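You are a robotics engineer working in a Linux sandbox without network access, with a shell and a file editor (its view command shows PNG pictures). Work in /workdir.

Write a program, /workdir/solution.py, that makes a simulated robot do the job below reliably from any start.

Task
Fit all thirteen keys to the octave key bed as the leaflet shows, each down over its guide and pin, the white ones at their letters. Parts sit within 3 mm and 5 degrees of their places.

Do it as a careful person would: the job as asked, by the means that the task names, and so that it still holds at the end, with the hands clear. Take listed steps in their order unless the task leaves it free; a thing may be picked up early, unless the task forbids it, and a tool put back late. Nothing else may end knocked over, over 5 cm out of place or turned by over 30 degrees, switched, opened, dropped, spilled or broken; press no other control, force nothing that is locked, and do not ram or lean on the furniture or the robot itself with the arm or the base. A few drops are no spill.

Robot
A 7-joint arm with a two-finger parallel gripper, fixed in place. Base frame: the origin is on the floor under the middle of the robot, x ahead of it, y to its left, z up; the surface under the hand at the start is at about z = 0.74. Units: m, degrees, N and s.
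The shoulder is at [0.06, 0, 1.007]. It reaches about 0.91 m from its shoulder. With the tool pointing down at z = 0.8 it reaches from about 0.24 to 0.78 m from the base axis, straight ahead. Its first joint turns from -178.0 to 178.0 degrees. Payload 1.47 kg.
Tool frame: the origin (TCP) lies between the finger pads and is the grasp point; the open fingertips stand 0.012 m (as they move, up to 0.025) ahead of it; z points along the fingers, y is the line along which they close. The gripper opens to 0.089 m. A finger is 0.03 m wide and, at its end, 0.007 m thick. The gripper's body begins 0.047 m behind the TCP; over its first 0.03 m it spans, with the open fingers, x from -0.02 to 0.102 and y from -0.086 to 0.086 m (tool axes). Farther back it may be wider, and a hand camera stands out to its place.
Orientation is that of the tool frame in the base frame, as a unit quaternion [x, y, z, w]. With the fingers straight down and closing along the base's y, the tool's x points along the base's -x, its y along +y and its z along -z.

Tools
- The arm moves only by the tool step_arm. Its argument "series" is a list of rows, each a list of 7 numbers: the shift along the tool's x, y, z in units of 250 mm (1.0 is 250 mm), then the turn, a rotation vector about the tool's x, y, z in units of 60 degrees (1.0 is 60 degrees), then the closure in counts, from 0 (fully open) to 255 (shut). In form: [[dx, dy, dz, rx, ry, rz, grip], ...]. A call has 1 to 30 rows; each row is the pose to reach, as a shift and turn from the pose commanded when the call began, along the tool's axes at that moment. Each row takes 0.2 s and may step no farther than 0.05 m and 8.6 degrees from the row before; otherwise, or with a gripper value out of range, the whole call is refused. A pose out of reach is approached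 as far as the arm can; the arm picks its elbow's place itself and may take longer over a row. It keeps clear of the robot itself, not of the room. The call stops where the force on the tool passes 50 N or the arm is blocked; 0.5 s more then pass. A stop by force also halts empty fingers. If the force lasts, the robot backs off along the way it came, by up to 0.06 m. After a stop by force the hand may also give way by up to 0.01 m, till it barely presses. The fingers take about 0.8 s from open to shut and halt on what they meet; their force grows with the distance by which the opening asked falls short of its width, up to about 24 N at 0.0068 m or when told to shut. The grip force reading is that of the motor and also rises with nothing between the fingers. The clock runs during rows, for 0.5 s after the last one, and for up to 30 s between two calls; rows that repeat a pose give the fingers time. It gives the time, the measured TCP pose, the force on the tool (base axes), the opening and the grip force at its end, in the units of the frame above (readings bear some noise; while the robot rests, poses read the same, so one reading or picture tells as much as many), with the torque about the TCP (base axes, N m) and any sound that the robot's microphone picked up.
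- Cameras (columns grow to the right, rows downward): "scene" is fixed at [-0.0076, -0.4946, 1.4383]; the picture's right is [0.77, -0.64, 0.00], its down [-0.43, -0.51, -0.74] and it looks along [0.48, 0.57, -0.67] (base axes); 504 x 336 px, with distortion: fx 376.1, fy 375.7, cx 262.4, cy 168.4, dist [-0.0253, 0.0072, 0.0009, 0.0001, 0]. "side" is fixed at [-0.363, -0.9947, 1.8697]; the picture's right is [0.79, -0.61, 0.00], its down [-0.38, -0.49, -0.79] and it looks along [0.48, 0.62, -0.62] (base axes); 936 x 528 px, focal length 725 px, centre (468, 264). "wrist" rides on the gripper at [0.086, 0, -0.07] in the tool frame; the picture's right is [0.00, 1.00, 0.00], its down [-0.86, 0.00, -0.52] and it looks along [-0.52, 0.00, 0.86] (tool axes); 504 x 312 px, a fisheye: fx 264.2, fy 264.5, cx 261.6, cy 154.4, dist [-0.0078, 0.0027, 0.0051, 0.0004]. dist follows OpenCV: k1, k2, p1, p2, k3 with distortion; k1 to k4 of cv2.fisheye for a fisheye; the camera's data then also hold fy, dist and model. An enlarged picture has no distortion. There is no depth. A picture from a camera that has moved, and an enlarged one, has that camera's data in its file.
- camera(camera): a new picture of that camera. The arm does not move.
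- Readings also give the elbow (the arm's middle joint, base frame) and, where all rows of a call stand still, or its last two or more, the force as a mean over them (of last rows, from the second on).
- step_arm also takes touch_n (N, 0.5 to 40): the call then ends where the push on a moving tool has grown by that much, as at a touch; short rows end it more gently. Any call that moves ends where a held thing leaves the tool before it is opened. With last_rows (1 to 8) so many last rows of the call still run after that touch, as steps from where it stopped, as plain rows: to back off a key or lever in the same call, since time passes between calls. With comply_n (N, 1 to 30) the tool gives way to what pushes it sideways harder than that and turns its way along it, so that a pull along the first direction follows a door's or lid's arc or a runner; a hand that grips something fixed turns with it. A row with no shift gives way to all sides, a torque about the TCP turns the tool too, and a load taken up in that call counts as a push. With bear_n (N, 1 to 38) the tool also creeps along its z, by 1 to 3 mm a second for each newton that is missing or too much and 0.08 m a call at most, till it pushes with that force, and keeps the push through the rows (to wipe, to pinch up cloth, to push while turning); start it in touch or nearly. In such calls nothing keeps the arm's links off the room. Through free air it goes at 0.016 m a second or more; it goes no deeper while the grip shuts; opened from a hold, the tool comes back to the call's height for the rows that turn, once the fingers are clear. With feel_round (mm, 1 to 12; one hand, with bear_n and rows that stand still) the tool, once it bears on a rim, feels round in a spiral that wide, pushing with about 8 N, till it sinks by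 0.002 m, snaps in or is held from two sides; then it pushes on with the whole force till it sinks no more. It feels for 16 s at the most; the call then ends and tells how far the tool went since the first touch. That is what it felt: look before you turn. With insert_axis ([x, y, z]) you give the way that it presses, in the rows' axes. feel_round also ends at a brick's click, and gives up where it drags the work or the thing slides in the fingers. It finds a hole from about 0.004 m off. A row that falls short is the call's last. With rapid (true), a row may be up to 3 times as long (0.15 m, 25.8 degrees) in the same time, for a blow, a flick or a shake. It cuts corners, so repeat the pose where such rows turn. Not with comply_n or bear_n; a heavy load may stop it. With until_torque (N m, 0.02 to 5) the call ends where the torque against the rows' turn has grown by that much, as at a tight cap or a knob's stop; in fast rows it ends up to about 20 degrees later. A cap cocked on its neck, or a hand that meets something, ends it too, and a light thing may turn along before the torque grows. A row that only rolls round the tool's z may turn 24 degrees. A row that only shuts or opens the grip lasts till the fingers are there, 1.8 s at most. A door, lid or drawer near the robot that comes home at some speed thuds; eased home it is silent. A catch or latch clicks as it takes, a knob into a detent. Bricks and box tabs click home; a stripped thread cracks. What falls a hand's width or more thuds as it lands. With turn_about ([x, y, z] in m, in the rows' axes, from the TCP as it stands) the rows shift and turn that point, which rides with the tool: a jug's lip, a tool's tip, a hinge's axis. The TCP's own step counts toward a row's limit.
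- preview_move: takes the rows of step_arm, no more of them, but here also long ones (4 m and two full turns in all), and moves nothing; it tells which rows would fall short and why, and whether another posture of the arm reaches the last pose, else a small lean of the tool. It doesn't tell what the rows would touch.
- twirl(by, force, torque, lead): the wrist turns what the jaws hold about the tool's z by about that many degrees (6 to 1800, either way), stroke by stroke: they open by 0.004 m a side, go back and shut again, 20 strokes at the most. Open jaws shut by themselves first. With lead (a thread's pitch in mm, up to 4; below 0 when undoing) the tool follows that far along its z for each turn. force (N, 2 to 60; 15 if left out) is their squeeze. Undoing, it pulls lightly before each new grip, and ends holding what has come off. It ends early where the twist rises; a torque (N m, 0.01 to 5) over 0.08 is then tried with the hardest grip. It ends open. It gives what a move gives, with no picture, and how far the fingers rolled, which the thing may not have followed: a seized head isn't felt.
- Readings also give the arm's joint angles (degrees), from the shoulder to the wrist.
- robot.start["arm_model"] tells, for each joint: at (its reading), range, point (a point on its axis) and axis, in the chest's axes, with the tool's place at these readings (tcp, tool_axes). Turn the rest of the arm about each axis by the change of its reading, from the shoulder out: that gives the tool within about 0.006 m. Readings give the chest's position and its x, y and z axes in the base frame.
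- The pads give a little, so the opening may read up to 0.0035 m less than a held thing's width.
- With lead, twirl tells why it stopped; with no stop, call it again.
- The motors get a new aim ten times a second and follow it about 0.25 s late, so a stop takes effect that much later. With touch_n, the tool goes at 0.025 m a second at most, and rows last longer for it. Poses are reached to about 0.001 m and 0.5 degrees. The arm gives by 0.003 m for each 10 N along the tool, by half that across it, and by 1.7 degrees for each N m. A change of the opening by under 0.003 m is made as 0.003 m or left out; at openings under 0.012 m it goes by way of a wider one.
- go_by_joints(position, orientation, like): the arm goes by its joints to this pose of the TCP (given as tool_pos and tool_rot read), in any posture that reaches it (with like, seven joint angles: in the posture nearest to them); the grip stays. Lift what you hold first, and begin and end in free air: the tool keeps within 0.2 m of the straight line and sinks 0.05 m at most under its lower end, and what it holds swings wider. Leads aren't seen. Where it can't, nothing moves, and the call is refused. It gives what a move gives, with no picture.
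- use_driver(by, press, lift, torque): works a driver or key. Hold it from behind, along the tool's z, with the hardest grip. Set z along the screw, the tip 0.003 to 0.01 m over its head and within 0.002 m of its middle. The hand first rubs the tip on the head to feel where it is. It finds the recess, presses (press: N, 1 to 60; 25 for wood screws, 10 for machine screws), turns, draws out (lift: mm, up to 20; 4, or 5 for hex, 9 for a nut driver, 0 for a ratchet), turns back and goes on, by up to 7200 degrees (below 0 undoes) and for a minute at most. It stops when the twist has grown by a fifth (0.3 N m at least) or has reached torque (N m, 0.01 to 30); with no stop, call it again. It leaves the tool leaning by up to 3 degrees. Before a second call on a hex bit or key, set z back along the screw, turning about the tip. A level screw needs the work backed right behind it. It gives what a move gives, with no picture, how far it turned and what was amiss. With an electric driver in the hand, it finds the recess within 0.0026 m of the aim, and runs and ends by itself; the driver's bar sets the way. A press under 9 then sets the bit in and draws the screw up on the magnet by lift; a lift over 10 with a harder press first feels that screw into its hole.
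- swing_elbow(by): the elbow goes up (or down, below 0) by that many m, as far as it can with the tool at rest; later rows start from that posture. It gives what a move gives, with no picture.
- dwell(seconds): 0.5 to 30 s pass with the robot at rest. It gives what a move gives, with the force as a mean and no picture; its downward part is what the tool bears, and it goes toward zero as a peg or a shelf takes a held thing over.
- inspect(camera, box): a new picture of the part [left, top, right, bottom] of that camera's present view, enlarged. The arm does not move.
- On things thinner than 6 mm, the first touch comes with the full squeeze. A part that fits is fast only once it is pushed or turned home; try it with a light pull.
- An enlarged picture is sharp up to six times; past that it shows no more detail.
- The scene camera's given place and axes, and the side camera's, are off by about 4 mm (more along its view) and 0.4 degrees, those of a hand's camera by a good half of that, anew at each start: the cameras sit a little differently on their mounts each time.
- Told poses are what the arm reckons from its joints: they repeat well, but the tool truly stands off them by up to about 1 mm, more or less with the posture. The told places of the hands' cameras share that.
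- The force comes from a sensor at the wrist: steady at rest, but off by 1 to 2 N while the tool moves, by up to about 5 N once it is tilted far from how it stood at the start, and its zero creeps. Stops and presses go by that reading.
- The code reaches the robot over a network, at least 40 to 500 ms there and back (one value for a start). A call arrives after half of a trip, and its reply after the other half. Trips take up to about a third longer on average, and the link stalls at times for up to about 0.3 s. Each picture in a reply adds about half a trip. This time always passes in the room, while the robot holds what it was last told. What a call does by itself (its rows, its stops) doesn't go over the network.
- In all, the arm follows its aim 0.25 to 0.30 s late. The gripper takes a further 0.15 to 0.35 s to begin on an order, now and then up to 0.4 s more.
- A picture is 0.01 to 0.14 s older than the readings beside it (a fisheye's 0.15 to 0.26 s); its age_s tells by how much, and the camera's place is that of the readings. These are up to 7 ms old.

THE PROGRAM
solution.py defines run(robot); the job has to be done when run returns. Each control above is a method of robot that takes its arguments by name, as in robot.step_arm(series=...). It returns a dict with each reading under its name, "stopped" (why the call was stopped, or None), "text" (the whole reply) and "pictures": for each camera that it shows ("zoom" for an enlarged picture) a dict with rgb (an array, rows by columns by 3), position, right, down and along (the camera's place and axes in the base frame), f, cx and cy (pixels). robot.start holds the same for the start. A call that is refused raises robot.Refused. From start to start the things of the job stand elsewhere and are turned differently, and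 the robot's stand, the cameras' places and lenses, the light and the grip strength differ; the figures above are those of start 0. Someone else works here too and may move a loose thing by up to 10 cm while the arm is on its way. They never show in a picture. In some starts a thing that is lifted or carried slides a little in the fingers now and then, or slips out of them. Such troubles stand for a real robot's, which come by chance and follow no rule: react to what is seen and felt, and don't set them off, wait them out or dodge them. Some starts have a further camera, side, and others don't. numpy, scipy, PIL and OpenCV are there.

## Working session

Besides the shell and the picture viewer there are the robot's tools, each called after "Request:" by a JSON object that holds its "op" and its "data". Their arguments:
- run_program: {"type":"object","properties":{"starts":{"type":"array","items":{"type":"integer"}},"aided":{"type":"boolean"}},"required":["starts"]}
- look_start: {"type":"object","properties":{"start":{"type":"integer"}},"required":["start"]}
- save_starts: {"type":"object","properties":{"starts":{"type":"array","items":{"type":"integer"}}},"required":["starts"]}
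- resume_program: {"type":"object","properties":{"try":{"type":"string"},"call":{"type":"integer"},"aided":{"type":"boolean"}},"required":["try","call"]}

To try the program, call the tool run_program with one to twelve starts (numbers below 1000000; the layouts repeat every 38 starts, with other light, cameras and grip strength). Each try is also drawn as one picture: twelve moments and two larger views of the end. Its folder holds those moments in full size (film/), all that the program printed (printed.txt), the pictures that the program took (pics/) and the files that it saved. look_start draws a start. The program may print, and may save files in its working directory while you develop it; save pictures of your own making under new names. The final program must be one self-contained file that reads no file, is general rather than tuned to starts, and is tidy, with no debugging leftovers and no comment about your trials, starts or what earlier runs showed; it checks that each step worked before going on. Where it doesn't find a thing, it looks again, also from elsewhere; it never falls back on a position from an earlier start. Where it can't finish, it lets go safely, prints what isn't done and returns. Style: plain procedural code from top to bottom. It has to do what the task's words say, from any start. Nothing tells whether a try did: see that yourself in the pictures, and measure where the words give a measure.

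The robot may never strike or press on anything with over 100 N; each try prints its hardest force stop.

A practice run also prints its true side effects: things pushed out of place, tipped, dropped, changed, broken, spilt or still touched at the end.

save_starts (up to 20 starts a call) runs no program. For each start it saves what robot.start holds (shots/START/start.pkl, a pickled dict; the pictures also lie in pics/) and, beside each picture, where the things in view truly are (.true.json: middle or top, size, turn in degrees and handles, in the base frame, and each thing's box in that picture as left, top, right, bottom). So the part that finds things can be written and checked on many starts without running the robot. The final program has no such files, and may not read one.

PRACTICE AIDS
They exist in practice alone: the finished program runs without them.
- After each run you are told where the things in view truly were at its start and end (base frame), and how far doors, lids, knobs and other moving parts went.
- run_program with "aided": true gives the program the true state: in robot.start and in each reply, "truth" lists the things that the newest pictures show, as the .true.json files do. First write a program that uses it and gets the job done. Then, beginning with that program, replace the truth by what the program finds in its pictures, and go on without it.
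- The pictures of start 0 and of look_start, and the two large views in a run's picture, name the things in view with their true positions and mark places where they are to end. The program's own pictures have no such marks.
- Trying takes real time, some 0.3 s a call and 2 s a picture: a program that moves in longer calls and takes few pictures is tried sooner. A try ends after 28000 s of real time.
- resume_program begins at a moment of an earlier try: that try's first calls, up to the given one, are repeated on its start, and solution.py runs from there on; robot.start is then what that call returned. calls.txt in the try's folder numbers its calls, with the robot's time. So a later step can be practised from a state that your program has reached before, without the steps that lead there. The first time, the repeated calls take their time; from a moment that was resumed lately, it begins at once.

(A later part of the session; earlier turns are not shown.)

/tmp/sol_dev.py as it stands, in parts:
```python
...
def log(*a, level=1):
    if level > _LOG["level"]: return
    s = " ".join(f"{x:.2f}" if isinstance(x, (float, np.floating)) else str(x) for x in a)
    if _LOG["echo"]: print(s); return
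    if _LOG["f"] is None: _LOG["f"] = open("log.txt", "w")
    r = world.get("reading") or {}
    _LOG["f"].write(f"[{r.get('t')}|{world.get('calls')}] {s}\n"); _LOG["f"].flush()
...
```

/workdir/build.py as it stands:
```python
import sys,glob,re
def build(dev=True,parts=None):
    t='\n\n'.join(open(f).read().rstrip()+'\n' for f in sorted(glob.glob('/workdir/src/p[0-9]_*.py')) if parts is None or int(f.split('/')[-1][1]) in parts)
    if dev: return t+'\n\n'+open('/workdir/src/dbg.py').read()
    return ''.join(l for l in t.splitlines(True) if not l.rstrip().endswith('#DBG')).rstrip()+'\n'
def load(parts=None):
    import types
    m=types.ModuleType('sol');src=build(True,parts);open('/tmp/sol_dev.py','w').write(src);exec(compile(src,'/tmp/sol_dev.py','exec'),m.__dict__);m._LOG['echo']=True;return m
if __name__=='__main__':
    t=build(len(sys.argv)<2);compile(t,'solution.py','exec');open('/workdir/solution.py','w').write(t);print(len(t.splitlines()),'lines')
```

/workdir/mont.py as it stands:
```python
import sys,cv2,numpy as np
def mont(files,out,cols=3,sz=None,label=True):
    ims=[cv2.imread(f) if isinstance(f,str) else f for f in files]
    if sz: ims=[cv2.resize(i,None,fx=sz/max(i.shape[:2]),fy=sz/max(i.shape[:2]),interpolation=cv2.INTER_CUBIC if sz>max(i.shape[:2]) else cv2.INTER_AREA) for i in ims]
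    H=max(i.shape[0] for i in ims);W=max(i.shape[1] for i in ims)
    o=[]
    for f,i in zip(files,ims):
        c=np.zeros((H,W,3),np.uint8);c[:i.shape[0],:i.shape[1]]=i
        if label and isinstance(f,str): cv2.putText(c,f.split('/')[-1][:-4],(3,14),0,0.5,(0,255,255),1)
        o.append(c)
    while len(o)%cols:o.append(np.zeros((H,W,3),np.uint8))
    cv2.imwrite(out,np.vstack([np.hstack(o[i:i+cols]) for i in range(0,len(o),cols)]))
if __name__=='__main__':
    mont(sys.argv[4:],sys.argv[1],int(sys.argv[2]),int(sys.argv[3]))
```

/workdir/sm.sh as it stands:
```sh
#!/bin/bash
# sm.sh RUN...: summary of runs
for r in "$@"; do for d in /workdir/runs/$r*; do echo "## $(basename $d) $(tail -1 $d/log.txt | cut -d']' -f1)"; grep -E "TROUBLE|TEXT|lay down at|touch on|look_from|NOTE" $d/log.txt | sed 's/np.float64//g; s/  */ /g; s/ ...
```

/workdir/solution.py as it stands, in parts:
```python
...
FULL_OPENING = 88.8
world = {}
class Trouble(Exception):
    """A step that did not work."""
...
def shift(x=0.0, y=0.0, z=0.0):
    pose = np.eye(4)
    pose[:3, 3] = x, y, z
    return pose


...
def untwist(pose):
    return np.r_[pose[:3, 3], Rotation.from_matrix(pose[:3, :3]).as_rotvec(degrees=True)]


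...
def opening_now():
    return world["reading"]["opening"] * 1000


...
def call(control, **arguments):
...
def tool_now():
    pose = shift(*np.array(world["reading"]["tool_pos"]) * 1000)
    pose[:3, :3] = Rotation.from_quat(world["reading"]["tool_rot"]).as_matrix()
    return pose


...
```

```bash
cd /workdir && python3 mont.py /tmp/m.png 4 480 runs/027_start53/dbg/0{29,30,31,32}_*.jpg; grep -A28 "kept dbg/030_seat" runs/027_start53/log.txt | grep -v follow | cut -c1-190;  grep -B25 -A40 "touch on the way" runs/027_start53/log.txt | grep -v follow | cut -c1-190
```

```text
[212.1|122] kept dbg/030_seat
[212.1|122] TROUBLE the key sits badly in the fingers
[212.1|122] lay down at [417.02 -53.64 739.64  -0.    -0.   -98.54]
[212.1|122] travel [342.97  -8.54 865.84  -0.    -0.25  -0.  ] 2 7
[215.7|123]   miss [ 0.81  0.43 -0.95 -0.33  0.01 -0.28] [-5.3, -15.7, -3.3, 151.2, -1.7, 44.3, 1.1]
[215.7|124] in hand sharp 0.29 97 [ 0.03  0.36 -0.   -0.    0.03 -0.35] free 0.34 [-0.01 -0.26  0.46 -0.79  0.03 -0.2 ]
[215.7|124] SLID 0.52 [  1.4  -12.5  -19.81 -28.59  -0.41  -1.77]
[215.7|124] kept dbg/031_laying
[221.1|126] laid [ 0.72 -0.23  5.21]
[224.1|128] ===== D sharp
[224.1|128] grip sharp 0.00 [ -0.   -18.    38.17 127.28 127.28   0.  ] 21.50
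[224.1|128] travel [343.78  -8.56 862.81  -0.    -0.     0.02] 2 1
[225.3|129]   miss [ 0.25  0.58 -0.39 -0.09  0.35 -0.17] [-5.3, -15.2, -3.4, 151.4, -1.5, 43.5, 0.9]
[225.3|130] confirm sharp [array([0.71, 1.  ]), array([0.49, 0.1 ])] [ 0.    4.72 -0.25  0.   -0.01 -0.2 ]
[225.3|130] kept dbg/032_confirm
[225.3|130] travel [348.49  -8.55 819.57  -0.01  -0.    -0.19] 2 2
[227.0|131]   miss [-0.18 -0.41 -0.43  0.12 -0.01  0.2 ] [-5.0, -7.5, -3.6, 152.8, -0.7, 34.7, 0.9]
[231.6|134] gripped 11.50 11.50 25.80 [ 0.16 -0.16 -0.43  0.12 -0.01  0.2 ]
[626.9|412]    key 31.70 [ 0.11 -0.22] -0.10 is [ 0.05 -1.12 31.49 -0.22 -1.12 31.89] W [-0.02 -0.18  0.28  0.02  0.01  0.01] 
[628.5|413]    key 29.00 [ 0.1  -0.26] -0.10 is [ 0.06 -1.02 28.79 -0.21 -1.02 29.19] W [-0.09 -0.2   0.42  0.02 -0.01  0.01] 
[628.5|414] in hand G 0.99 72 [-0.    0.04  0.01 -0.02  0.    0.01] free 0.99 [-0.01 -0.02 -0.11 -0.17  0.01  0.  ]
[628.5|414] hole 0.50
[628.5|414] bed from here 0.94 54 [ 0.12  0.03 -0.1   0.02  0.02 -0.09] aim [-0.44  0.04 -0.02  0.12 -0.19  0.03]
[628.5|414] kept dbg/083_seat
[628.5|414] before letting go [-0.05 -0.77 28.6  -0.24 -0.77 29.07]
[631.5|417] kept dbg/084_seated
[631.5|417] seated G [0.99, 0.99, 0.61] [ 0.49 -0.51 -0.03 -0.   -0.02 -0.17]
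[631.5|417] ===== A
[631.5|417] grip A 0.00 [ -0.   -48.    36.9  127.28 127.28   0.  ] 32.60
[631.5|417] travel [508.01 -14.37 861.46   0.04   0.03  11.22] 2 7
[634.1|418]   miss [-0.52  0.18 -0.44 -0.16  0.03 -0.05] [0.4, 14.9, -15.5, 117.1, 5.2, 48.6, -15.0]
[634.1|419] confirm A [array([0.97, 0.5 ])] [-0.21  0.13  0.13 -0.02 -0.01 -0.07]
[634.1|419] kept dbg/085_confirm
[634.1|419] travel [508.1  -14.33 818.61   0.02   0.05  11.12] 2 2
[635.7|420]   miss [-0.11 -0.48 -0.49 -0.15  0.04 -0.23] [-0.2, 19.4, -14.6, 118.9, 7.0, 42.5, -16.2]
[638.5|422] touch on the way down [ 0.01  0.01 -7.89 -0.03  0.04 -0.23]
[639.9|423] TROUBLE the fingers met something on the way to the key
[641.5|424] travel [ 475.59  -16.73 1032.9    11.9   -28.62   22.58] 2 6
[643.7|425]   miss [-0.53 -0.84  0.15 -0.    0.14  0.14] [1.6, -20.8, -20.8, 136.8, 10.2, 34.7, -32.5]
[643.7|426] bar True 548.47 -109.29 0 [('A', 0.9)]
[643.7|426] bar True 728.47 -13.29 88 []
[643.7|426] bar True 732.47 -101.29 96 []
[643.7|426] bar True 756.47 -175.29 80 []
[643.7|426] bar False 494.47 -273.29 0 [('sharp', 0.0), ('sharp', 0.0)]
[643.7|426] bar False 546.47 14.71 4 [('sharp', 0.0), ('sharp', 0.0)]
[643.7|426] bar False 412.47 -275.29 16 [('sharp', 0.0), ('sharp', 0.0)]
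[643.7|426] bar False 524.47 -347.29 32 [('sharp', 0.0), ('sharp', 0.0)]
[643.7|426] bar False 492.47 -107.29 0 [('sharp', 0.0), ('sharp', 0.0)]
[643.7|426] kept dbg/086_keys
[643.7|426] keys [('A', 0.9, 547, -108, -92)]
[643.7|426] ===== A
[643.7|426] grip A 0.00 [ -0.   -48.    36.9  127.28 127.28   0.  ] 32.60
[643.7|426] travel [451.9  -13.61 861.51   0.04   0.02  11.86] 2 6
[647.1|427]   miss [ 0.28 -0.36  0.01 -0.16  0.01 -0.04] [1.3, 5.2, -14.9, 129.7, 1.7, 45.2, -13.1]
[647.1|428] confirm A [array([0.98, 0.5 ])] [ 0.41  0.26  0.19 -0.01 -0.01 -0.02]
[647.1|428] kept dbg/087_confirm
[647.1|428] travel [452.24 -13.65 818.71   0.03   0.02  11.88] 2 2
[648.7|429]   miss [-0.24  0.66  0.21 -0.15  0.02 -0.05] [0.7, 10.4, -14.4, 131.7, 4.0, 38.3, -14.9]
[653.3|432] gripped 22.90 22.60 25.90 [-0.35  0.37  0.31 -0.15  0.02 -0.05]
[655.1|433] travel [427.32  11.47 864.43  -0.06   0.03  -5.62] 2 5
[657.1|434]   miss [-0.47 -0.17  0.23 -0.06  0.13  0.12] [13.7, 0.4, -2.2, 134.9, -0.2, 44.6, 5.9]
[658.3|436] in hand A 0.95 86 [ 0.08 -0.01  0.03 -0.03 -0.06  0.18] free 0.97 [ 0.01  0.09 -0.04 -0.22 -0.04  0.  ]
[658.3|436] hole 0.50
[658.3|436] bed from here 0.86 117 [-0.3  -0.17 -0.12 -0.    0.01  0.02] aim [-0.2   0.2   0.37 -0.08  0.14  0.14]
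[658.3|436] kept dbg/088_seat
```

View /tmp/m.png

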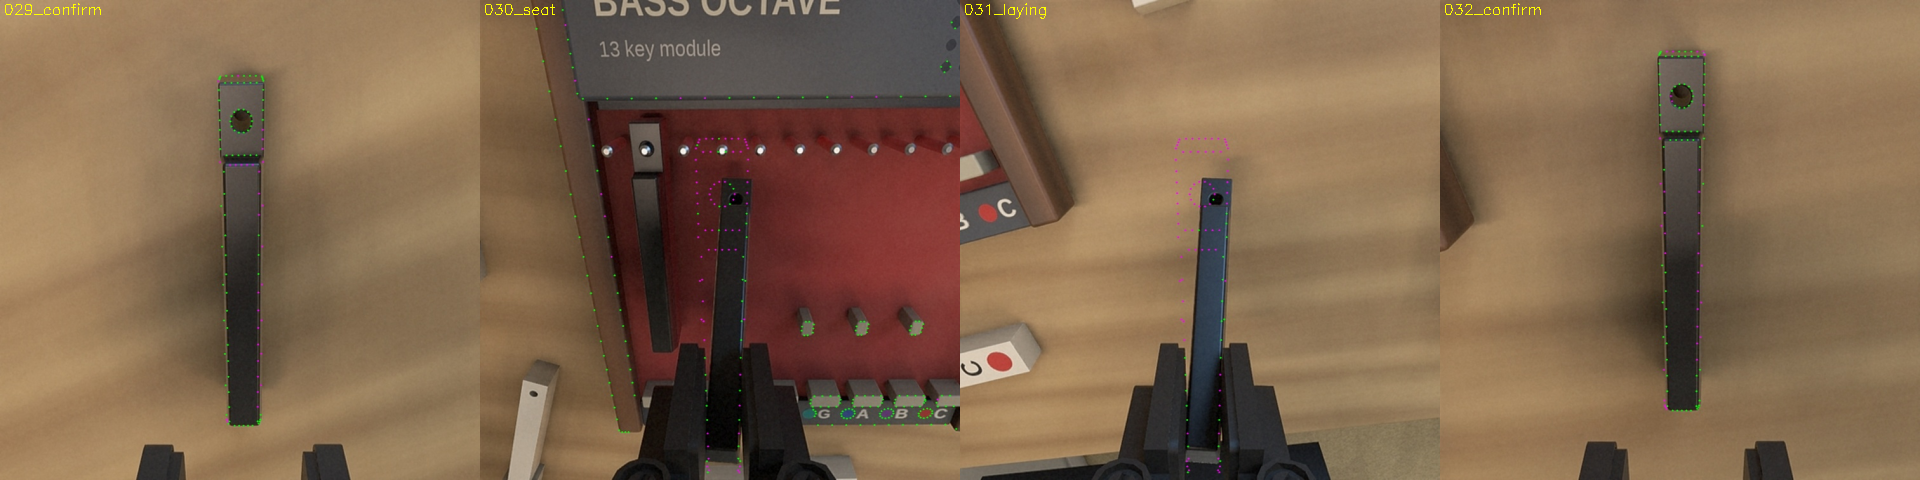

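```bash
cd /workdir && python3 - <<'E'
import glob,re,numpy as np
for f in sorted(glob.glob('runs/02[1-9]_start*/log.txt')):
    L=open(f).read().splitlines();g=None
    for i,l in enumerate(L):
        if 'gripped' in l: g=i
        if 'slipped out' in l:
            t=lambda s:float(s[1:].split('|')[0]);c=lambda s:int(s.split('|')[1].split(']')[0])
            nx=[x for x in L[i:i+60] if 'look round' in x][:1]
            print(f[5:-8],round(t(l)-t(L[g]),1),c(l)-c(L[g]),re.sub(r'\s+',' ',nx[0].split('round')[1]) if nx else '')
E
```

```text
021_start22 1.8 1  sharp 4 0.83 [ 513.84 -150.79 739.22 -0.58 -1.13 -86.79]
021_start9 3.5 2  D 4 0.91 [193.93 542.26 739.37 -0.02 -0.64 -4.95]
023_start11 1.5 1  G 4 0.89 [555.82 106.29 738.99 -1.23 -1.39 -92.64]
023_start21 1.5 1  sharp 4 0.86 [ 615.85 -133.8 738.03 -0.3 0.49 89.84]
023_start21 1.8 1  E 4 0.95 [500.68 -71.89 738.33 0.06 0.2 -84.8 ]
023_start23 1.8 1  sharp 4 0.82 [ 53.08 470.03 744.16 0.78 89.58 -0.1 ]
023_start23 1.5 1  low C 4 0.94 [381.42 192.94 739.31 -0.06 0.08 -35.14]
023_start23 1.8 1  F 4 0.92 [507.18 114.31 739.3 -0.12 -0.16 -33.04]
023_start23 1.5 1  F 4 0.93 [597.72 147.74 739.97 -0.12 -0.67 -31.81]
023_start23 2.9 2  A 4 0.93 [577.26 333.39 739.79 -0.27 -0.72 -42.31]
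024_start29 1.5 1  low C 4 0.93 [400.39 287.2 750.84 -37.52 -84.31 -37.46]
024_start29 1.5 1  low C 4 0.91 [398.49 284.68 750.67 -40.27 -84.85 -39.35]
024_start29 1.5 1  A 4 0.92 [581.15 329.88 739.88 0.07 0.34 -38.65]
024_start42 3.1 2  A 4 0.92 [582.38 308.82 739.26 -0.25 -0.46 -48.03]
026_start43 4.1 2  sharp 4 0.90 [392.27 263.65 744.85 80.69 -60.95 81.48]
026_start43 6.4 2  sharp 4 0.89 [ 391.72 -130.39 744.52 -69.08 -67.93 -70.22]
026_start43 1.6 1  sharp 4 0.88 [ 486.3 -196.46 745.09 -52.79 -78.56 -52.35]
026_start50 1.9 1  sharp 4 0.89 [285.12 223.11 745.86 -6.12 -93.61 -5.14]
026_start50 6.1 2  sharp 4 0.87 [298.36 299.65 745.54 18.2 -90.85 17.9 ]
026_start50 1.4 1  sharp 4 0.87 [135.46 575.33 744.42 -72.48 -65.86 -74.37]
026_start50 13.1 6  sharp 4 0.86 [ 450.02 298.15 738.88 0.17 -0.07 -142.09]
026_start64 1.4 1  A 4 0.95 [ 539.6 -233.82 740.07 -0.47 0.28 104.52]
026_start64 1.8 1  A 4 0.86 [ 618.47 -242.9 759.18 -163.78 74.46 0.4 ]
026_start66 1.8 1  sharp 4 0.70 [ 468.78 254.3 770.34 -68.56 -164.24 -1.8 ]
027_start41 1.1 1  F 4 0.93 [479.9 221.35 739.66 -0.22 -0.76 -27.7 ]
027_start41 1.4 1  B 4 0.93 [188.3 557.6 739.24 0.54 1.13 -59.39]
027_start44 3.7 2  A 4 0.94 [ 574.89 -236.9 739.41 -0.45 0.45 133.63]
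027_start44 3.3 2  high C 4 0.97 [669.29 287.96 739.69 0.31 0.65 -79.78]
027_start48 1.4 1  E 4 0.90 [ 492.56 -139.91 739.8 0.47 0.21 -90.89]
027_start51 1.9 1  A 4 0.84 [ 507.87 -369.03 739.6 -0.69 -0.79 -70.96]
027_start53 1.4 1  sharp 4 0.94 [403.96 -29.06 738.55 0.39 0.39 37.32]
027_start53 1.2 1  F 4 0.97 [ 412.53 -212.78 739.75 -0.17 -0.16 -95.33]
```

```bash
cd /workdir && cat > src/stress.py <<'E'
_follow, _run, _S = follow, run, {"n": 0}
def follow(path, rest=1, **options):
    rng = _S["rng"]
    near = world["held"] and norm((path[-1] - world["bed"])[:2, 3]) < 130 and path[-1][2, 3] > world["table"] + 100
    if near and len(path) >= 3 and not options and len(world["fitted"]) in _S["at"]:
        _S["at"].remove(len(world["fitted"]))
        k = int(rng.integers(max(1, len(path) - 4), len(path) + 1))
        part, start = (list(path) + [path[-1]] * 4)[:k + 2][-29:], world["aim"]
        rows = [untwist(inv(start) @ pose) / (250, 250, 250, 60, 60, 60) for pose in part]
        shut = int((FULL_OPENING - opening_now() - 8) / 0.348)
        call("step_arm", series=[[*map(float, row), shut if i >= k - 2 else 255] for i, row in enumerate(rows)])
        world["aim"] = part[-1]
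        log("NOTE STRESS drop", world["held"]["model"]["name"], k, len(path), untwist(inv(world["bed"]) @ tool_now())[:3])
        held, world["held"] = world["held"], None
        _follow([world["aim"]], 4)
        if opening_now() > 6:
            world["held"] = held
            return _follow(path[k + 2:] or [path[-1]], rest)
        back = (start - tool_now())[:3, 3]
        world["lost"] = {"model": held["model"], "pose": shift(*back * min(0.5, 40 / (norm(back) + 1))) @ tool_now() @ held["pose"], "fell": True}
        raise Trouble("the key slipped out of the fingers")
    return _follow(path, rest, **options)
def run(robot):
    _S["rng"] = np.random.default_rng(int(np.asarray(robot.start["pictures"]["wrist"]["rgb"]).sum()) + SEED)
    _S["at"] = [int(_S["rng"].integers(0, 5)), int(_S["rng"].integers(5, 9)), int(_S["rng"].integers(9, 13))]
    _run(robot)
E
cat > stress.sh <<'E'
#!/bin/bash
cd /workdir; python3 build.py; echo "SEED = ${1:-0}" >> solution.py; cat src/stress.py >> solution.py
E
chmod +x stress.sh; ./stress.sh 0
```

```text
2104 lines
```

Request:
{"op": "run_program", "data": {"starts": [0,3,6,10,13,14,19,24], "aided": true}}

```text
start 0: the program ran to its end; ended at 1198 s after 634 calls; force stops 0; side effects: none; picture: runs/028_start0/film.png
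truly, at the start (base frame, m): octave key bed middle [0.432, 0.077, 0.762], turned -79.0 degrees; low c note key middle [0.343, -0.092, 0.75], turned -86.0 degrees; d note key middle [0.311, 0.262, 0.75], turned -90.0 degrees; e note key middle [0.518, -0.089, 0.75], turned -86.0 degrees; f note key middle [0.301, -0.189, 0.75], turned 93.0 degrees; g note key middle [0.498, 0.248, 0.75], turned -85.0 degrees; a note key middle [0.531, -0.187, 0.75], turned -86.0 degrees; b note key middle [0.338, 0.399, 0.75], turned -142.0 degrees; high c note key middle [0.504, 0.414, 0.75], turned -122.0 degrees; sharp key middle [0.501, 0.32, 0.755], turned -65.0 degrees; sharp key middle [0.359, 0.302, 0.755], turned -97.0 degrees; sharp key middle [0.549, -0.146, 0.755], turned -94.0 degrees; sharp key middle [0.541, -0.254, 0.755], turned -77.0 degrees; sharp key middle [0.35, -0.143, 0.755], turned -82.0 degrees
truly, at the end (base frame, m): octave key bed middle [0.432, 0.077, 0.762], turned -79.0 degrees; low c note key middle [0.402, 0.156, 0.77], turned -78.0 degrees; d note key middle [0.407, 0.133, 0.77], turned -79.0 degrees; e note key middle [0.411, 0.11, 0.77], turned -79.0 degrees; f note key middle [0.416, 0.086, 0.77], turned -78.0 degrees; g note key middle [0.421, 0.063, 0.77], turned -79.0 degrees; a note key middle [0.425, 0.04, 0.77], turned -79.0 degrees; b note key middle [0.43, 0.016, 0.77], turned -78.0 degrees; high c note key middle [0.435, -0.006, 0.77], turned -79.0 degrees; sharp key middle [0.453, 0.03, 0.775], turned -79.0 degrees; sharp key middle [0.447, 0.057, 0.775], turned -79.0 degrees; sharp key middle [0.442, 0.082, 0.775], turned -78.0 degrees; sharp key middle [0.428, 0.151, 0.775], turned -78.0 degrees; sharp key middle [0.434,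 0.124, 0.775], turned -79.0 degrees; key module leaflet middle [0.731, 0.073, 0.873], turned -90.0 degrees
truly, parts that move: notebook cover turns from 0 (shut) to 178 (open) degrees: -0 at the start, -0 to -0 on the way, -0 at the end

start 3: the program ran to its end; ended at 983 s after 504 calls; force stops 0; side effects: none; picture: runs/028_start3/film.png
truly, at the start (base frame, m): octave key bed middle [0.311, 0.434, 0.762], turned -47.0 degrees; low c note key middle [0.341, 0.249, 0.75], turned -46.0 degrees; d note key middle [0.123, 0.47, 0.75], turned -38.0 degrees; e note key middle [0.474, 0.358, 0.75], turned -32.0 degrees; f note key middle [0.462, 0.139, 0.75], turned -28.0 degrees; g note key middle [0.278, 0.635, 0.75], turned -37.0 degrees; a note key middle [0.58, 0.301, 0.75], turned -42.0 degrees; b note key middle [0.039, 0.618, 0.75], turned 179.0 degrees; high c note key middle [0.175, 0.743, 0.75], turned -53.0 degrees; sharp key middle [0.21, 0.661, 0.755], turned -57.0 degrees; sharp key middle [0.105, 0.551, 0.755], turned -42.0 degrees; sharp key middle [0.586, 0.387, 0.755], turned -39.0 degrees; sharp key middle [0.629, 0.239, 0.755], turned -57.0 degrees; sharp key middle [0.409, 0.222, 0.755], turned -27.0 degrees
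truly, at the end (base frame, m): octave key bed middle [0.311, 0.434, 0.762], turned -47.0 degrees; low c note key middle [0.245, 0.485, 0.77], turned -47.0 degrees; d note key middle [0.261, 0.468, 0.77], turned -47.0 degrees; e note key middle [0.277, 0.451, 0.77], turned -47.0 degrees; f note key middle [0.293, 0.433, 0.77], turned -47.0 degrees; g note key middle [0.31, 0.416, 0.77], turned -47.0 degrees; a note key middle [0.326, 0.399, 0.77], turned -47.0 degrees; b note key middle [0.342, 0.382, 0.77], turned -47.0 degrees; high c note key middle [0.357, 0.365, 0.77], turned -47.0 degrees; sharp key middle [0.27, 0.495, 0.775], turned -47.0 degrees; sharp key middle [0.317, 0.445, 0.775], turned -47.0 degrees; sharp key middle [0.336, 0.425, 0.775], turned -47.0 degrees; sharp key middle [0.289, 0.474, 0.775], turned -47.0 degrees; sharp key middle [0.354, 0.405, 0.775], turned -47.0 degrees; key module leaflet middle [0.481, 0.747, 0.873], turned -54.0 degrees
truly, parts that move: notebook cover turns from 0 (shut) to 178 (open) degrees: -0 at the start, -0 to -0 on the way, -0 at the end

start 6: the program ran to its end; ended at 866 s after 534 calls; force stops 0; side effects: none; picture: runs/028_start6/film.png
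truly, at the start (base frame, m): octave key bed middle [0.456, 0.022, 0.762], turned -10.0 degrees; low c note key middle [0.388, -0.148, 0.75], turned -90.0 degrees; d note key middle [0.396, 0.215, 0.75], turned -90.0 degrees; e note key middle [0.581, -0.141, 0.75], turned -84.0 degrees; f note key middle [0.403, -0.255, 0.75], turned -110.0 degrees; g note key middle [0.572, 0.199, 0.75], turned -83.0 degrees; a note key middle [0.579, -0.241, 0.75], turned 94.0 degrees; b note key middle [0.372, 0.33, 0.75], turned 81.0 degrees; high c note key middle [0.73, 0.324, 0.75], turned -76.0 degrees; sharp key middle [0.569, 0.29, 0.755], turned 61.0 degrees; sharp key middle [0.38, 0.26, 0.755], turned -96.0 degrees; sharp key middle [0.601, -0.192, 0.755], turned -94.0 degrees; sharp key middle [0.639, -0.317, 0.755], turned -113.0 degrees; sharp key middle [0.373, -0.195, 0.755], turned -90.0 degrees
truly, at the end (base frame, m): octave key bed middle [0.456, 0.022, 0.762], turned -10.0 degrees; low c note key middle [0.372, 0.023, 0.77], turned -10.0 degrees; d note key middle [0.396, 0.019, 0.77], turned -10.0 degrees; e note key middle [0.419, 0.015, 0.77], turned -10.0 degrees; f note key middle [0.442, 0.011, 0.77], turned -10.0 degrees; g note key middle [0.465, 0.007, 0.77], turned -10.0 degrees; a note key middle [0.489, 0.003, 0.77], turned -10.0 degrees; b note key middle [0.512, -0.001, 0.77], turned -10.0 degrees; high c note key middle [0.535, -0.005, 0.77], turned -10.0 degrees; sharp key middle [0.482, 0.03, 0.775], turned -10.0 degrees; sharp key middle [0.414, 0.04, 0.775], turned -10.0 degrees; sharp key middle [0.508, 0.025, 0.775], turned -10.0 degrees; sharp key middle [0.386, 0.046, 0.775], turned -9.0 degrees; sharp key middle [0.454, 0.034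, 0.775], turned -10.0 degrees; key module leaflet middle [0.788, -0.012, 0.873], turned -87.0 degrees
truly, parts that move: notebook cover turns from 0 (shut) to 178 (open) degrees: -0 at the start, -0 to -0 on the way, -0 at the end

start 10: the program ran to its end; ended at 1161 s after 584 calls; force stops 0; side effects: none; picture: runs/028_start10/film.png
truly, at the start (base frame, m): octave key bed middle [0.465, 0.028, 0.762], turned -87.0 degrees; low c note key middle [0.322, -0.13, 0.75], turned -82.0 degrees; d note key middle [0.344, 0.195, 0.75], turned -77.0 degrees; e note key middle [0.492, -0.137, 0.75], turned -92.0 degrees; f note key middle [0.332, -0.277, 0.75], turned -30.0 degrees; g note key middle [0.556, 0.208, 0.75], turned -86.0 degrees; a note key middle [0.517, -0.23, 0.75], turned -83.0 degrees; b note key middle [0.316, 0.318, 0.75], turned 65.0 degrees; high c note key middle [0.555, 0.319, 0.75], turned -112.0 degrees; sharp key middle [0.565, 0.249, 0.755], turned -89.0 degrees; sharp key middle [0.361, 0.246, 0.755], turned -93.0 degrees; sharp key middle [0.5, -0.178, 0.755], turned -94.0 degrees; sharp key middle [0.66, -0.201, 0.755], turned -111.0 degrees; sharp key middle [0.352, -0.18, 0.755], turned -86.0 degrees; key module leaflet middle [0.765, 0.076, 0.873], turned -96.0 degrees
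truly, at the end (base frame, m): octave key bed middle [0.465, 0.028, 0.762], turned -87.0 degrees; low c note key middle [0.447, 0.109, 0.77], turned -87.0 degrees; d note key middle [0.449, 0.086, 0.77], turned -87.0 degrees; e note key middle [0.45, 0.062, 0.77], turned -87.0 degrees; f note key middle [0.451, 0.039, 0.77], turned -87.0 degrees; g note key middle [0.452, 0.015, 0.77], turned -87.0 degrees; a note key middle [0.454, -0.008, 0.77], turned -87.0 degrees; b note key middle [0.455, -0.032, 0.77], turned -87.0 degrees; high c note key middle [0.456, -0.056, 0.77], turned -87.0 degrees; sharp key middle [0.479, -0.022, 0.775], turned -87.0 degrees; sharp key middle [0.476, 0.032, 0.775], turned -87.0 degrees; sharp key middle [0.474, 0.073, 0.775], turned -87.0 degrees; sharp key middle [0.478, 0.005, 0.775], turned -87.0 degrees; sharp key middle [0.473, 0.101, 0.775], turned -87.0 degrees; key module leaflet middle [0.765, 0.076, 0.873], turned -96.0 degrees
truly, parts that move: notebook cover turns from 0 (shut) to 178 (open) degrees: -0 at the start, -0 to -0 on the way, -0 at the end

start 13: the program ran to its end; ended at 810 s after 518 calls; force stops 0; side effects: none; picture: runs/028_start13/film.png
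truly, at the start (base frame, m): octave key bed middle [0.517, -0.032, 0.762], turned -92.0 degrees; low c note key middle [0.389, -0.184, 0.75], turned -87.0 degrees; d note key middle [0.374, 0.124, 0.75], turned -84.0 degrees; e note key middle [0.563, -0.182, 0.75], turned -91.0 degrees; f note key middle [0.4, -0.308, 0.75], turned -89.0 degrees; g note key middle [0.567, 0.134, 0.75], turned -90.0 degrees; a note key middle [0.567, -0.289, 0.75], turned -68.0 degrees; b note key middle [0.383, 0.317, 0.75], turned -96.0 degrees; high c note key middle [0.601, 0.257, 0.75], turned -87.0 degrees; sharp key middle [0.482, 0.183, 0.755], turned -90.0 degrees; sharp key middle [0.38, 0.221, 0.755], turned 160.0 degrees; sharp key middle [0.569, -0.227, 0.755], turned 92.0 degrees; sharp key middle [0.719, -0.289, 0.755], turned 77.0 degrees; sharp key middle [0.381, -0.245, 0.755], turned 57.0 degrees; key module leaflet middle [0.83, -0.032, 0.873], turned -94.0 degrees
truly, at the end (base frame, m): octave key bed middle [0.517, -0.032, 0.762], turned -92.0 degrees; low c note key middle [0.506, 0.051, 0.77], turned -92.0 degrees; d note key middle [0.505, 0.028, 0.77], turned -92.0 degrees; e note key middle [0.504, 0.004, 0.77], turned -92.0 degrees; f note key middle [0.503, -0.019, 0.77], turned -92.0 degrees; g note key middle [0.503, -0.043, 0.77], turned -92.0 degrees; a note key middle [0.502, -0.067, 0.77], turned -92.0 degrees; b note key middle [0.501, -0.091, 0.77], turned -92.0 degrees; high c note key middle [0.5, -0.114, 0.77], turned -92.0 degrees; sharp key middle [0.528, -0.029, 0.775], turned -92.0 degrees; sharp key middle [0.531, 0.041, 0.775], turned -92.0 degrees; sharp key middle [0.527, -0.056, 0.775], turned -92.0 degrees; sharp key middle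 [0.526, -0.083, 0.775], turned -92.0 degrees; sharp key middle [0.53, 0.013, 0.775], turned -92.0 degrees; key module leaflet middle [0.83, -0.032, 0.873], turned -94.0 degrees
truly, parts that move: notebook cover turns from 0 (shut) to 178 (open) degrees: -0 at the start, -0 to -0 on the way, -0 at the end

start 14: the program ran to its end; ended at 859 s after 472 calls; force stops 0; side effects: none; picture: runs/028_start14/film.png
truly, at the start (base frame, m): octave key bed middle [0.307, 0.518, 0.762], turned -43.0 degrees; low c note key middle [0.362, 0.334, 0.75], turned -38.0 degrees; d note key middle [0.112, 0.538, 0.75], turned -39.0 degrees; e note key middle [0.492, 0.471, 0.75], turned -35.0 degrees; f note key middle [0.435, 0.193, 0.75], turned -68.0 degrees; g note key middle [0.268, 0.686, 0.75], turned -40.0 degrees; a note key middle [0.552, 0.315, 0.75], turned -28.0 degrees; b note key middle [-0.013, 0.584, 0.75], turned -138.0 degrees; high c note key middle [0.109, 0.693, 0.75], turned 44.0 degrees; sharp key middle [0.261, 0.786, 0.755], turned -69.0 degrees; sharp key middle [0.072, 0.614, 0.755], turned -41.0 degrees; sharp key middle [0.549, 0.424, 0.755], turned -66.0 degrees; sharp key middle [0.607, 0.279, 0.755], turned -39.0 degrees; sharp key middle [0.421, 0.286, 0.755], turned -51.0 degrees
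truly, at the end (base frame, m): octave key bed middle [0.307, 0.518, 0.762], turned -43.0 degrees; low c note key middle [0.238, 0.565, 0.77], turned -44.0 degrees; d note key middle [0.255, 0.549, 0.77], turned -43.0 degrees; e note key middle [0.272, 0.533, 0.77], turned -43.0 degrees; f note key middle [0.289, 0.516, 0.77], turned -43.0 degrees; g note key middle [0.306, 0.5, 0.77], turned -44.0 degrees; a note key middle [0.323, 0.484, 0.77], turned -43.0 degrees; b note key middle [0.34, 0.468, 0.77], turned -43.0 degrees; high c note key middle [0.358, 0.451, 0.77], turned -44.0 degrees; sharp key middle [0.352, 0.491, 0.775], turned -43.0 degrees; sharp key middle [0.282, 0.557, 0.775], turned -44.0 degrees; sharp key middle [0.262, 0.577, 0.775], turned -43.0 degrees; sharp key middle [0.332, 0.51, 0.775], turned -44.0 degrees; sharp key middle [0.312, 0.529, 0.775], turned -43.0 degrees; key module leaflet middle [0.57, 0.676, 0.873], turned -48.0 degrees
truly, parts that move: notebook cover turns from 0 (shut) to 178 (open) degrees: -0 at the start, -0 to -0 on the way, -0 at the end

start 19: the program ran to its end; ended at 1374 s after 596 calls; force stops 0; side effects: none; picture: runs/028_start19/film.png
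truly, at the start (base frame, m): octave key bed middle [0.49, 0.078, 0.762], turned -95.0 degrees; low c note key middle [0.415, -0.078, 0.75], turned -99.0 degrees; d note key middle [0.354, 0.252, 0.75], turned -82.0 degrees; e note key middle [0.661, -0.07, 0.75], turned 1.0 degrees; f note key middle [0.384, -0.188, 0.75], turned 81.0 degrees; g note key middle [0.549, 0.235, 0.75], turned -91.0 degrees; a note key middle [0.604, -0.178, 0.75], turned -88.0 degrees; b note key middle [0.341, 0.41, 0.75], turned -46.0 degrees; high c note key middle [0.502, 0.415, 0.75], turned 135.0 degrees; sharp key middle [0.569, 0.279, 0.755], turned 82.0 degrees; sharp key middle [0.366, 0.304, 0.755], turned -82.0 degrees; sharp key middle [0.577, -0.118, 0.755], turned -91.0 degrees; sharp key middle [0.703, -0.258, 0.755], turned 81.0 degrees; sharp key middle [0.456, -0.139, 0.755], turned -85.0 degrees
truly, at the end (base frame, m): octave key bed middle [0.49, 0.078, 0.762], turned -95.0 degrees; low c note key middle [0.415, -0.078, 0.75], turned -99.0 degrees; d note key middle [0.354, 0.252, 0.75], turned -81.0 degrees; e note key middle [0.661, -0.07, 0.75], turned 1.0 degrees; f note key middle [0.384, -0.188, 0.75], turned 81.0 degrees; g note key middle [0.549, 0.235, 0.75], turned -91.0 degrees; a note key middle [0.604, -0.178, 0.75], turned -88.0 degrees; b note key middle [0.341, 0.41, 0.75], turned -46.0 degrees; high c note key middle [0.502, 0.415, 0.75], turned 135.0 degrees; sharp key middle [0.501, 0.081, 0.775], turned -95.0 degrees; sharp key middle [0.41, 0.243, 0.756], turned -80.0 degrees; sharp key middle [0.508, 0.15, 0.775], turned -95.0 degrees; sharp key middle [0.703, -0.258, 0.755], turned 81.0 degrees; sharp key middle [0.505, 0.122, 0.775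], turned -95.0 degrees
truly, parts that move: notebook cover turns from 0 (shut) to 178 (open) degrees: -0 at the start, -0 to -0 on the way, -0 at the end
Stopped: no way to grip the key
Not fitted: G sharp, A sharp, low C, D, E, F, G, A, B, high C

start 24: the program ran to its end; ended at 1085 s after 584 calls; force stops 0; side effects: none; picture: runs/028_start24/film.png
truly, at the start (base frame, m): octave key bed middle [0.339, 0.458, 0.762], turned 44.0 degrees; low c note key middle [0.344, 0.239, 0.75], turned -55.0 degrees; d note key middle [0.167, 0.366, 0.75], turned 38.0 degrees; e note key middle [0.52, 0.399, 0.75], turned -51.0 degrees; f note key middle [0.432, 0.126, 0.75], turned -52.0 degrees; g note key middle [0.201, 0.549, 0.75], turned -63.0 degrees; a note key middle [0.666, 0.438, 0.75], turned -48.0 degrees; b note key middle [0.016, 0.583, 0.75], turned 167.0 degrees; high c note key middle [0.167, 0.71, 0.75], turned -50.0 degrees; sharp key middle [0.191, 0.642, 0.755], turned -25.0 degrees; sharp key middle [0.052, 0.496, 0.755], turned -27.0 degrees; sharp key middle [0.519, 0.272, 0.755], turned 135.0 degrees; sharp key middle [0.683, 0.336, 0.755], turned -20.0 degrees; sharp key middle [0.441, 0.232, 0.755], turned -45.0 degrees
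truly, at the end (base frame, m): octave key bed middle [0.339, 0.458, 0.762], turned 44.0 degrees; low c note key middle [0.29, 0.391, 0.77], turned 44.0 degrees; d note key middle [0.306, 0.407, 0.77], turned 44.0 degrees; e note key middle [0.323, 0.423, 0.77], turned 44.0 degrees; f note key middle [0.34, 0.44, 0.77], turned 44.0 degrees; g note key middle [0.357, 0.456, 0.77], turned 44.0 degrees; a note key middle [0.374, 0.473, 0.77], turned 44.0 degrees; b note key middle [0.391, 0.489, 0.77], turned 44.0 degrees; high c note key middle [0.408, 0.505, 0.77], turned 44.0 degrees; sharp key middle [0.329, 0.464, 0.775], turned 44.0 degrees; sharp key middle [0.299, 0.435, 0.775], turned 45.0 degrees; sharp key middle [0.348, 0.482, 0.775], turned 45.0 degrees; sharp key middle [0.279, 0.415, 0.775], turned 45.0 degrees; sharp key middle [0.368, 0.501, 0.775], turned 44.0 degrees; key module leaflet middle [0.53, 0.705, 0.873], turned -51.0 degrees
truly, parts that move: notebook cover turns from 0 (shut) to 178 (open) degrees: -0 at the start, -0 to -0 on the way, -0 at the end
```

```bash
cd /workdir && N=22 W=105 ./sm.sh 028_start19; N=30 W=100 ./sm.sh 028_start0 028_start10 028_start24 | grep -v TEXT
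```

```text
## 028_start19 [1373.8|596
[222.2|135] NOTE STRESS drop sharp 3 7 [-54.5 -35.36 125.94]
[225.0|136] TROUBLE the key slipped out of the fingers
[243.6|149] NOTE look round sharp 4 0.88 [412.47 234.58 742.25 -23.24 -28.25 -77.91]
[269.7|162] NOTE look round sharp 4 0.88 [412.23 234.73 742.18 -23.56 -28.53 -77.93]
[269.7|162] TROUBLE no way to grip the key
[309.6|177] NOTE look round sharp 4 0.86 [412.24 234.58 742.6 -23.57 -28.6 -77.96]
[309.6|177] TROUBLE no way to grip the key
[346.2|190] NOTE look round sharp 4 0.87 [412.13 234.58 742.22 -23.57 -28.6 -77.96]
[346.2|190] TROUBLE no way to grip the key
[385.4|205] NOTE look round sharp 4 0.87 [412.19 234.63 742.15 -23.63 -28.65 -77.94]
[385.4|205] TROUBLE no way to grip the key
[424.4|220] NOTE look round sharp 4 0.86 [412.29 234.63 742.43 -23.61 -28.66 -77.93]
[424.4|220] TROUBLE no way to grip the key
[462.7|235] NOTE look round sharp 4 0.86 [412.25 234.55 742.54 -23.48 -28.69 -77.93]
[462.7|235] TROUBLE no way to grip the key
[499.5|250] NOTE look round sharp 4 0.87 [412.09 234.58 741.93 -23.54 -28.59 -77.95]
[499.5|250] TROUBLE no way to grip the key
[536.0|265] NOTE look round sharp 4 0.87 [412.19 234.51 742.09 -23.57 -28.74 -77.92]
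[536.0|265] TROUBLE no way to grip the key
[573.5|280] NOTE look round sharp 4 0.87 [412.09 234.53 742.24 -23.63 -28.59 -77.95]
[573.5|280] TROUBLE no way to grip the key
[611.5|295] NOTE look round sharp 4 0.88 [412.23 234.51 742.26 -23.54 -28.59 -77.91]
## 028_start0 [1196.8|634
[165.6|84] NOTE STRESS drop sharp 7 8 [-45.07 -7.62 126.33]
[167.9|85] TROUBLE the key slipped out of the fingers
[195.1|101] NOTE look round sharp 4 0.93 [434.28 41.88 759.16 0.28 -0.21 -77.23]
[399.8|219] NOTE STRESS drop low C 5 7 [-82.43 -61.78 125.6 ]
[403.1|220] TROUBLE the key slipped out of the fingers
[432.5|238] NOTE look round low C 4 0.90 [399.61 34.5 792.26 69.48 66.01 -58.93]
[469.6|254] NOTE look round low C 4 0.94 [399.78 34.49 792.24 70.26 66.89 -58.38]
[494.6|262] lay down at [372.19 -102.98 814.54 54.49 88.47 88.47]
[536.2|276] lay down at [372.19 -122.98 739.54 -0. -0. -111.5 ]
[862.2|465] lay down at [412.19 257.02 739.54 0. 0. -53.88]
[892.0|480] NOTE STRESS drop B 4 6 [59.3 -62.19 124.45]
[894.5|481] TROUBLE the key slipped out of the fingers
[921.3|497] NOTE look round B 4 0.84 [446.74 115.99 799.82 79.26 97.74 -44.51]
[953.8|507] lay down at [492.19 -82.98 750.84 43.56 82.15 -43.56]
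[979.5|520] lay down at [492.19 -82.98 814.54 49.61 93.56 93.56]
[1019.5|534] lay down at [492.19 -82.98 739.54 0. 0. -55.87]
[1090.7|573] touch on the way down [0.02 0.04 -8.37 -0.04 -0.17 0.27]
[1092.4|574] TROUBLE the fingers met something on the way to the key
[1115.1|585] lay down at [432.19 257.02 739.54 0. 0. -55.37]
## 028_start10 [1160.1|584
[221.4|114] NOTE STRESS drop sharp 3 7 [-54.08 30.58 126.39]
[224.0|115] TROUBLE the key slipped out of the fingers
[239.9|125] NOTE look round sharp 4 0.75 [530.97 152.81 741.35 0.26 -0.51 -83.42]
[348.1|181] NOTE push [426.33 20.95 771.01 -0. 0. -14.38] [49.67 5.73 0. ]
[391.2|197] lay down at [465.83 267.64 741.51 -0. -0. -101.6 ]
[508.5|264] NOTE STRESS drop D 4 4 [-58.08 -62.53 124.63]
[510.8|265] TROUBLE the key slipped out of the fingers
[540.5|282] NOTE look round D 4 0.70 [436.1 83.62 798.7 68.54 69. -68.84]
[571.1|291] lay down at [425.83 187.64 816.51 54.23 88.76 88.76]
[608.8|304] lay down at [485.83 267.64 741.51 -0. -0. -102.85]
[896.4|462] NOTE STRESS drop B 15 15 [-30.74 -39.2 124.45]
[899.0|463] TROUBLE the key slipped out of the fingers
[929.9|480] NOTE look round B 4 0.72 [364.02 209.88 752. 48.24 76.02 -51.25]
[967.3|494] NOTE look round B 4 0.72 [363.35 209.88 751.96 49.6 78.06 -50.52]
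[995.3|503] lay down at [425.83 187.64 816.51 54.23 88.76 88.76]
[1034.5|517] lay down at [465.83 207.64 741.51 -0. -0. -107.9 ]
## 028_start24 [1084.2|584
[133.7|72] NOTE STRESS drop sharp 6 10 [-64.28 44.59 126.3 ]
[136.1|73] TROUBLE the key slipped out of the fingers
[158.2|86] NOTE look round sharp 4 0.89 [155.81 427.76 746.7 -44.37 84.91 41.76]
[184.2|98] NOTE look round sharp 4 0.77 [156.37 428.12 745.35 -40.89 76.65 43.87]
[202.3|103] touch on the way down [-1.37 -0.18 -0.87 0.1 0.19 0.09]
[207.2|106] lay down at [279.29 279.83 791.07 36.35 105.32 105.32]
[227.5|115] TROUBLE the key is not where it was
[250.5|130] NOTE look round sharp 4 0.81 [264.08 299.05 745.14 -40.33 84.59 38.13]
[277.5|137] lay down at [279.29 279.83 791.07 46.85 -96.24 -96.24]
[286.7|141] TROUBLE the key slipped out of the fingers
[309.9|156] NOTE look round sharp 4 0.87 [311.74 303. 766.69 -3.2 -100.11 -36.98]
[329.1|163] lay down at [279.29 279.83 791.07 65.87 74.34 74.34]
[368.2|177] lay down at [479.29 539.83 740.67 0. 0. 52.16]
[627.0|329] NOTE STRESS drop D 1 4 [-92.2 -38.56 124.87]
[630.2|330] TROUBLE the key slipped out of the fingers
[653.4|344] NOTE look round D 4 0.94 [212. 379.82 740.25 -0.11 -0.43 55.35]
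[683.5|353] lay down at [219.29 339.83 740.67 -0. -0. -115.11]
[844.0|447] NOTE STRESS drop G 12 15 [9.97 -44.22 125.22]
[846.4|448] TROUBLE the key slipped out of the fingers
[861.8|458] NOTE look round G 4 0.96 [326.03 490.33 793.19 -3.33 -16.3 22.29]
[972.7|518] lay down at [199.29 559.83 740.67 0. 0. -58.97]
```

```bash
cd /workdir && F=$(ls runs/028_start19/dbg/*fallen.jpg | sed -n '5,8p'); echo $F; python3 mont.py /tmp/m.png 4 480 $F
```

```text
runs/028_start19/dbg/035_fallen.jpg runs/028_start19/dbg/036_fallen.jpg runs/028_start19/dbg/037_fallen.jpg runs/028_start19/dbg/038_fallen.jpg
```

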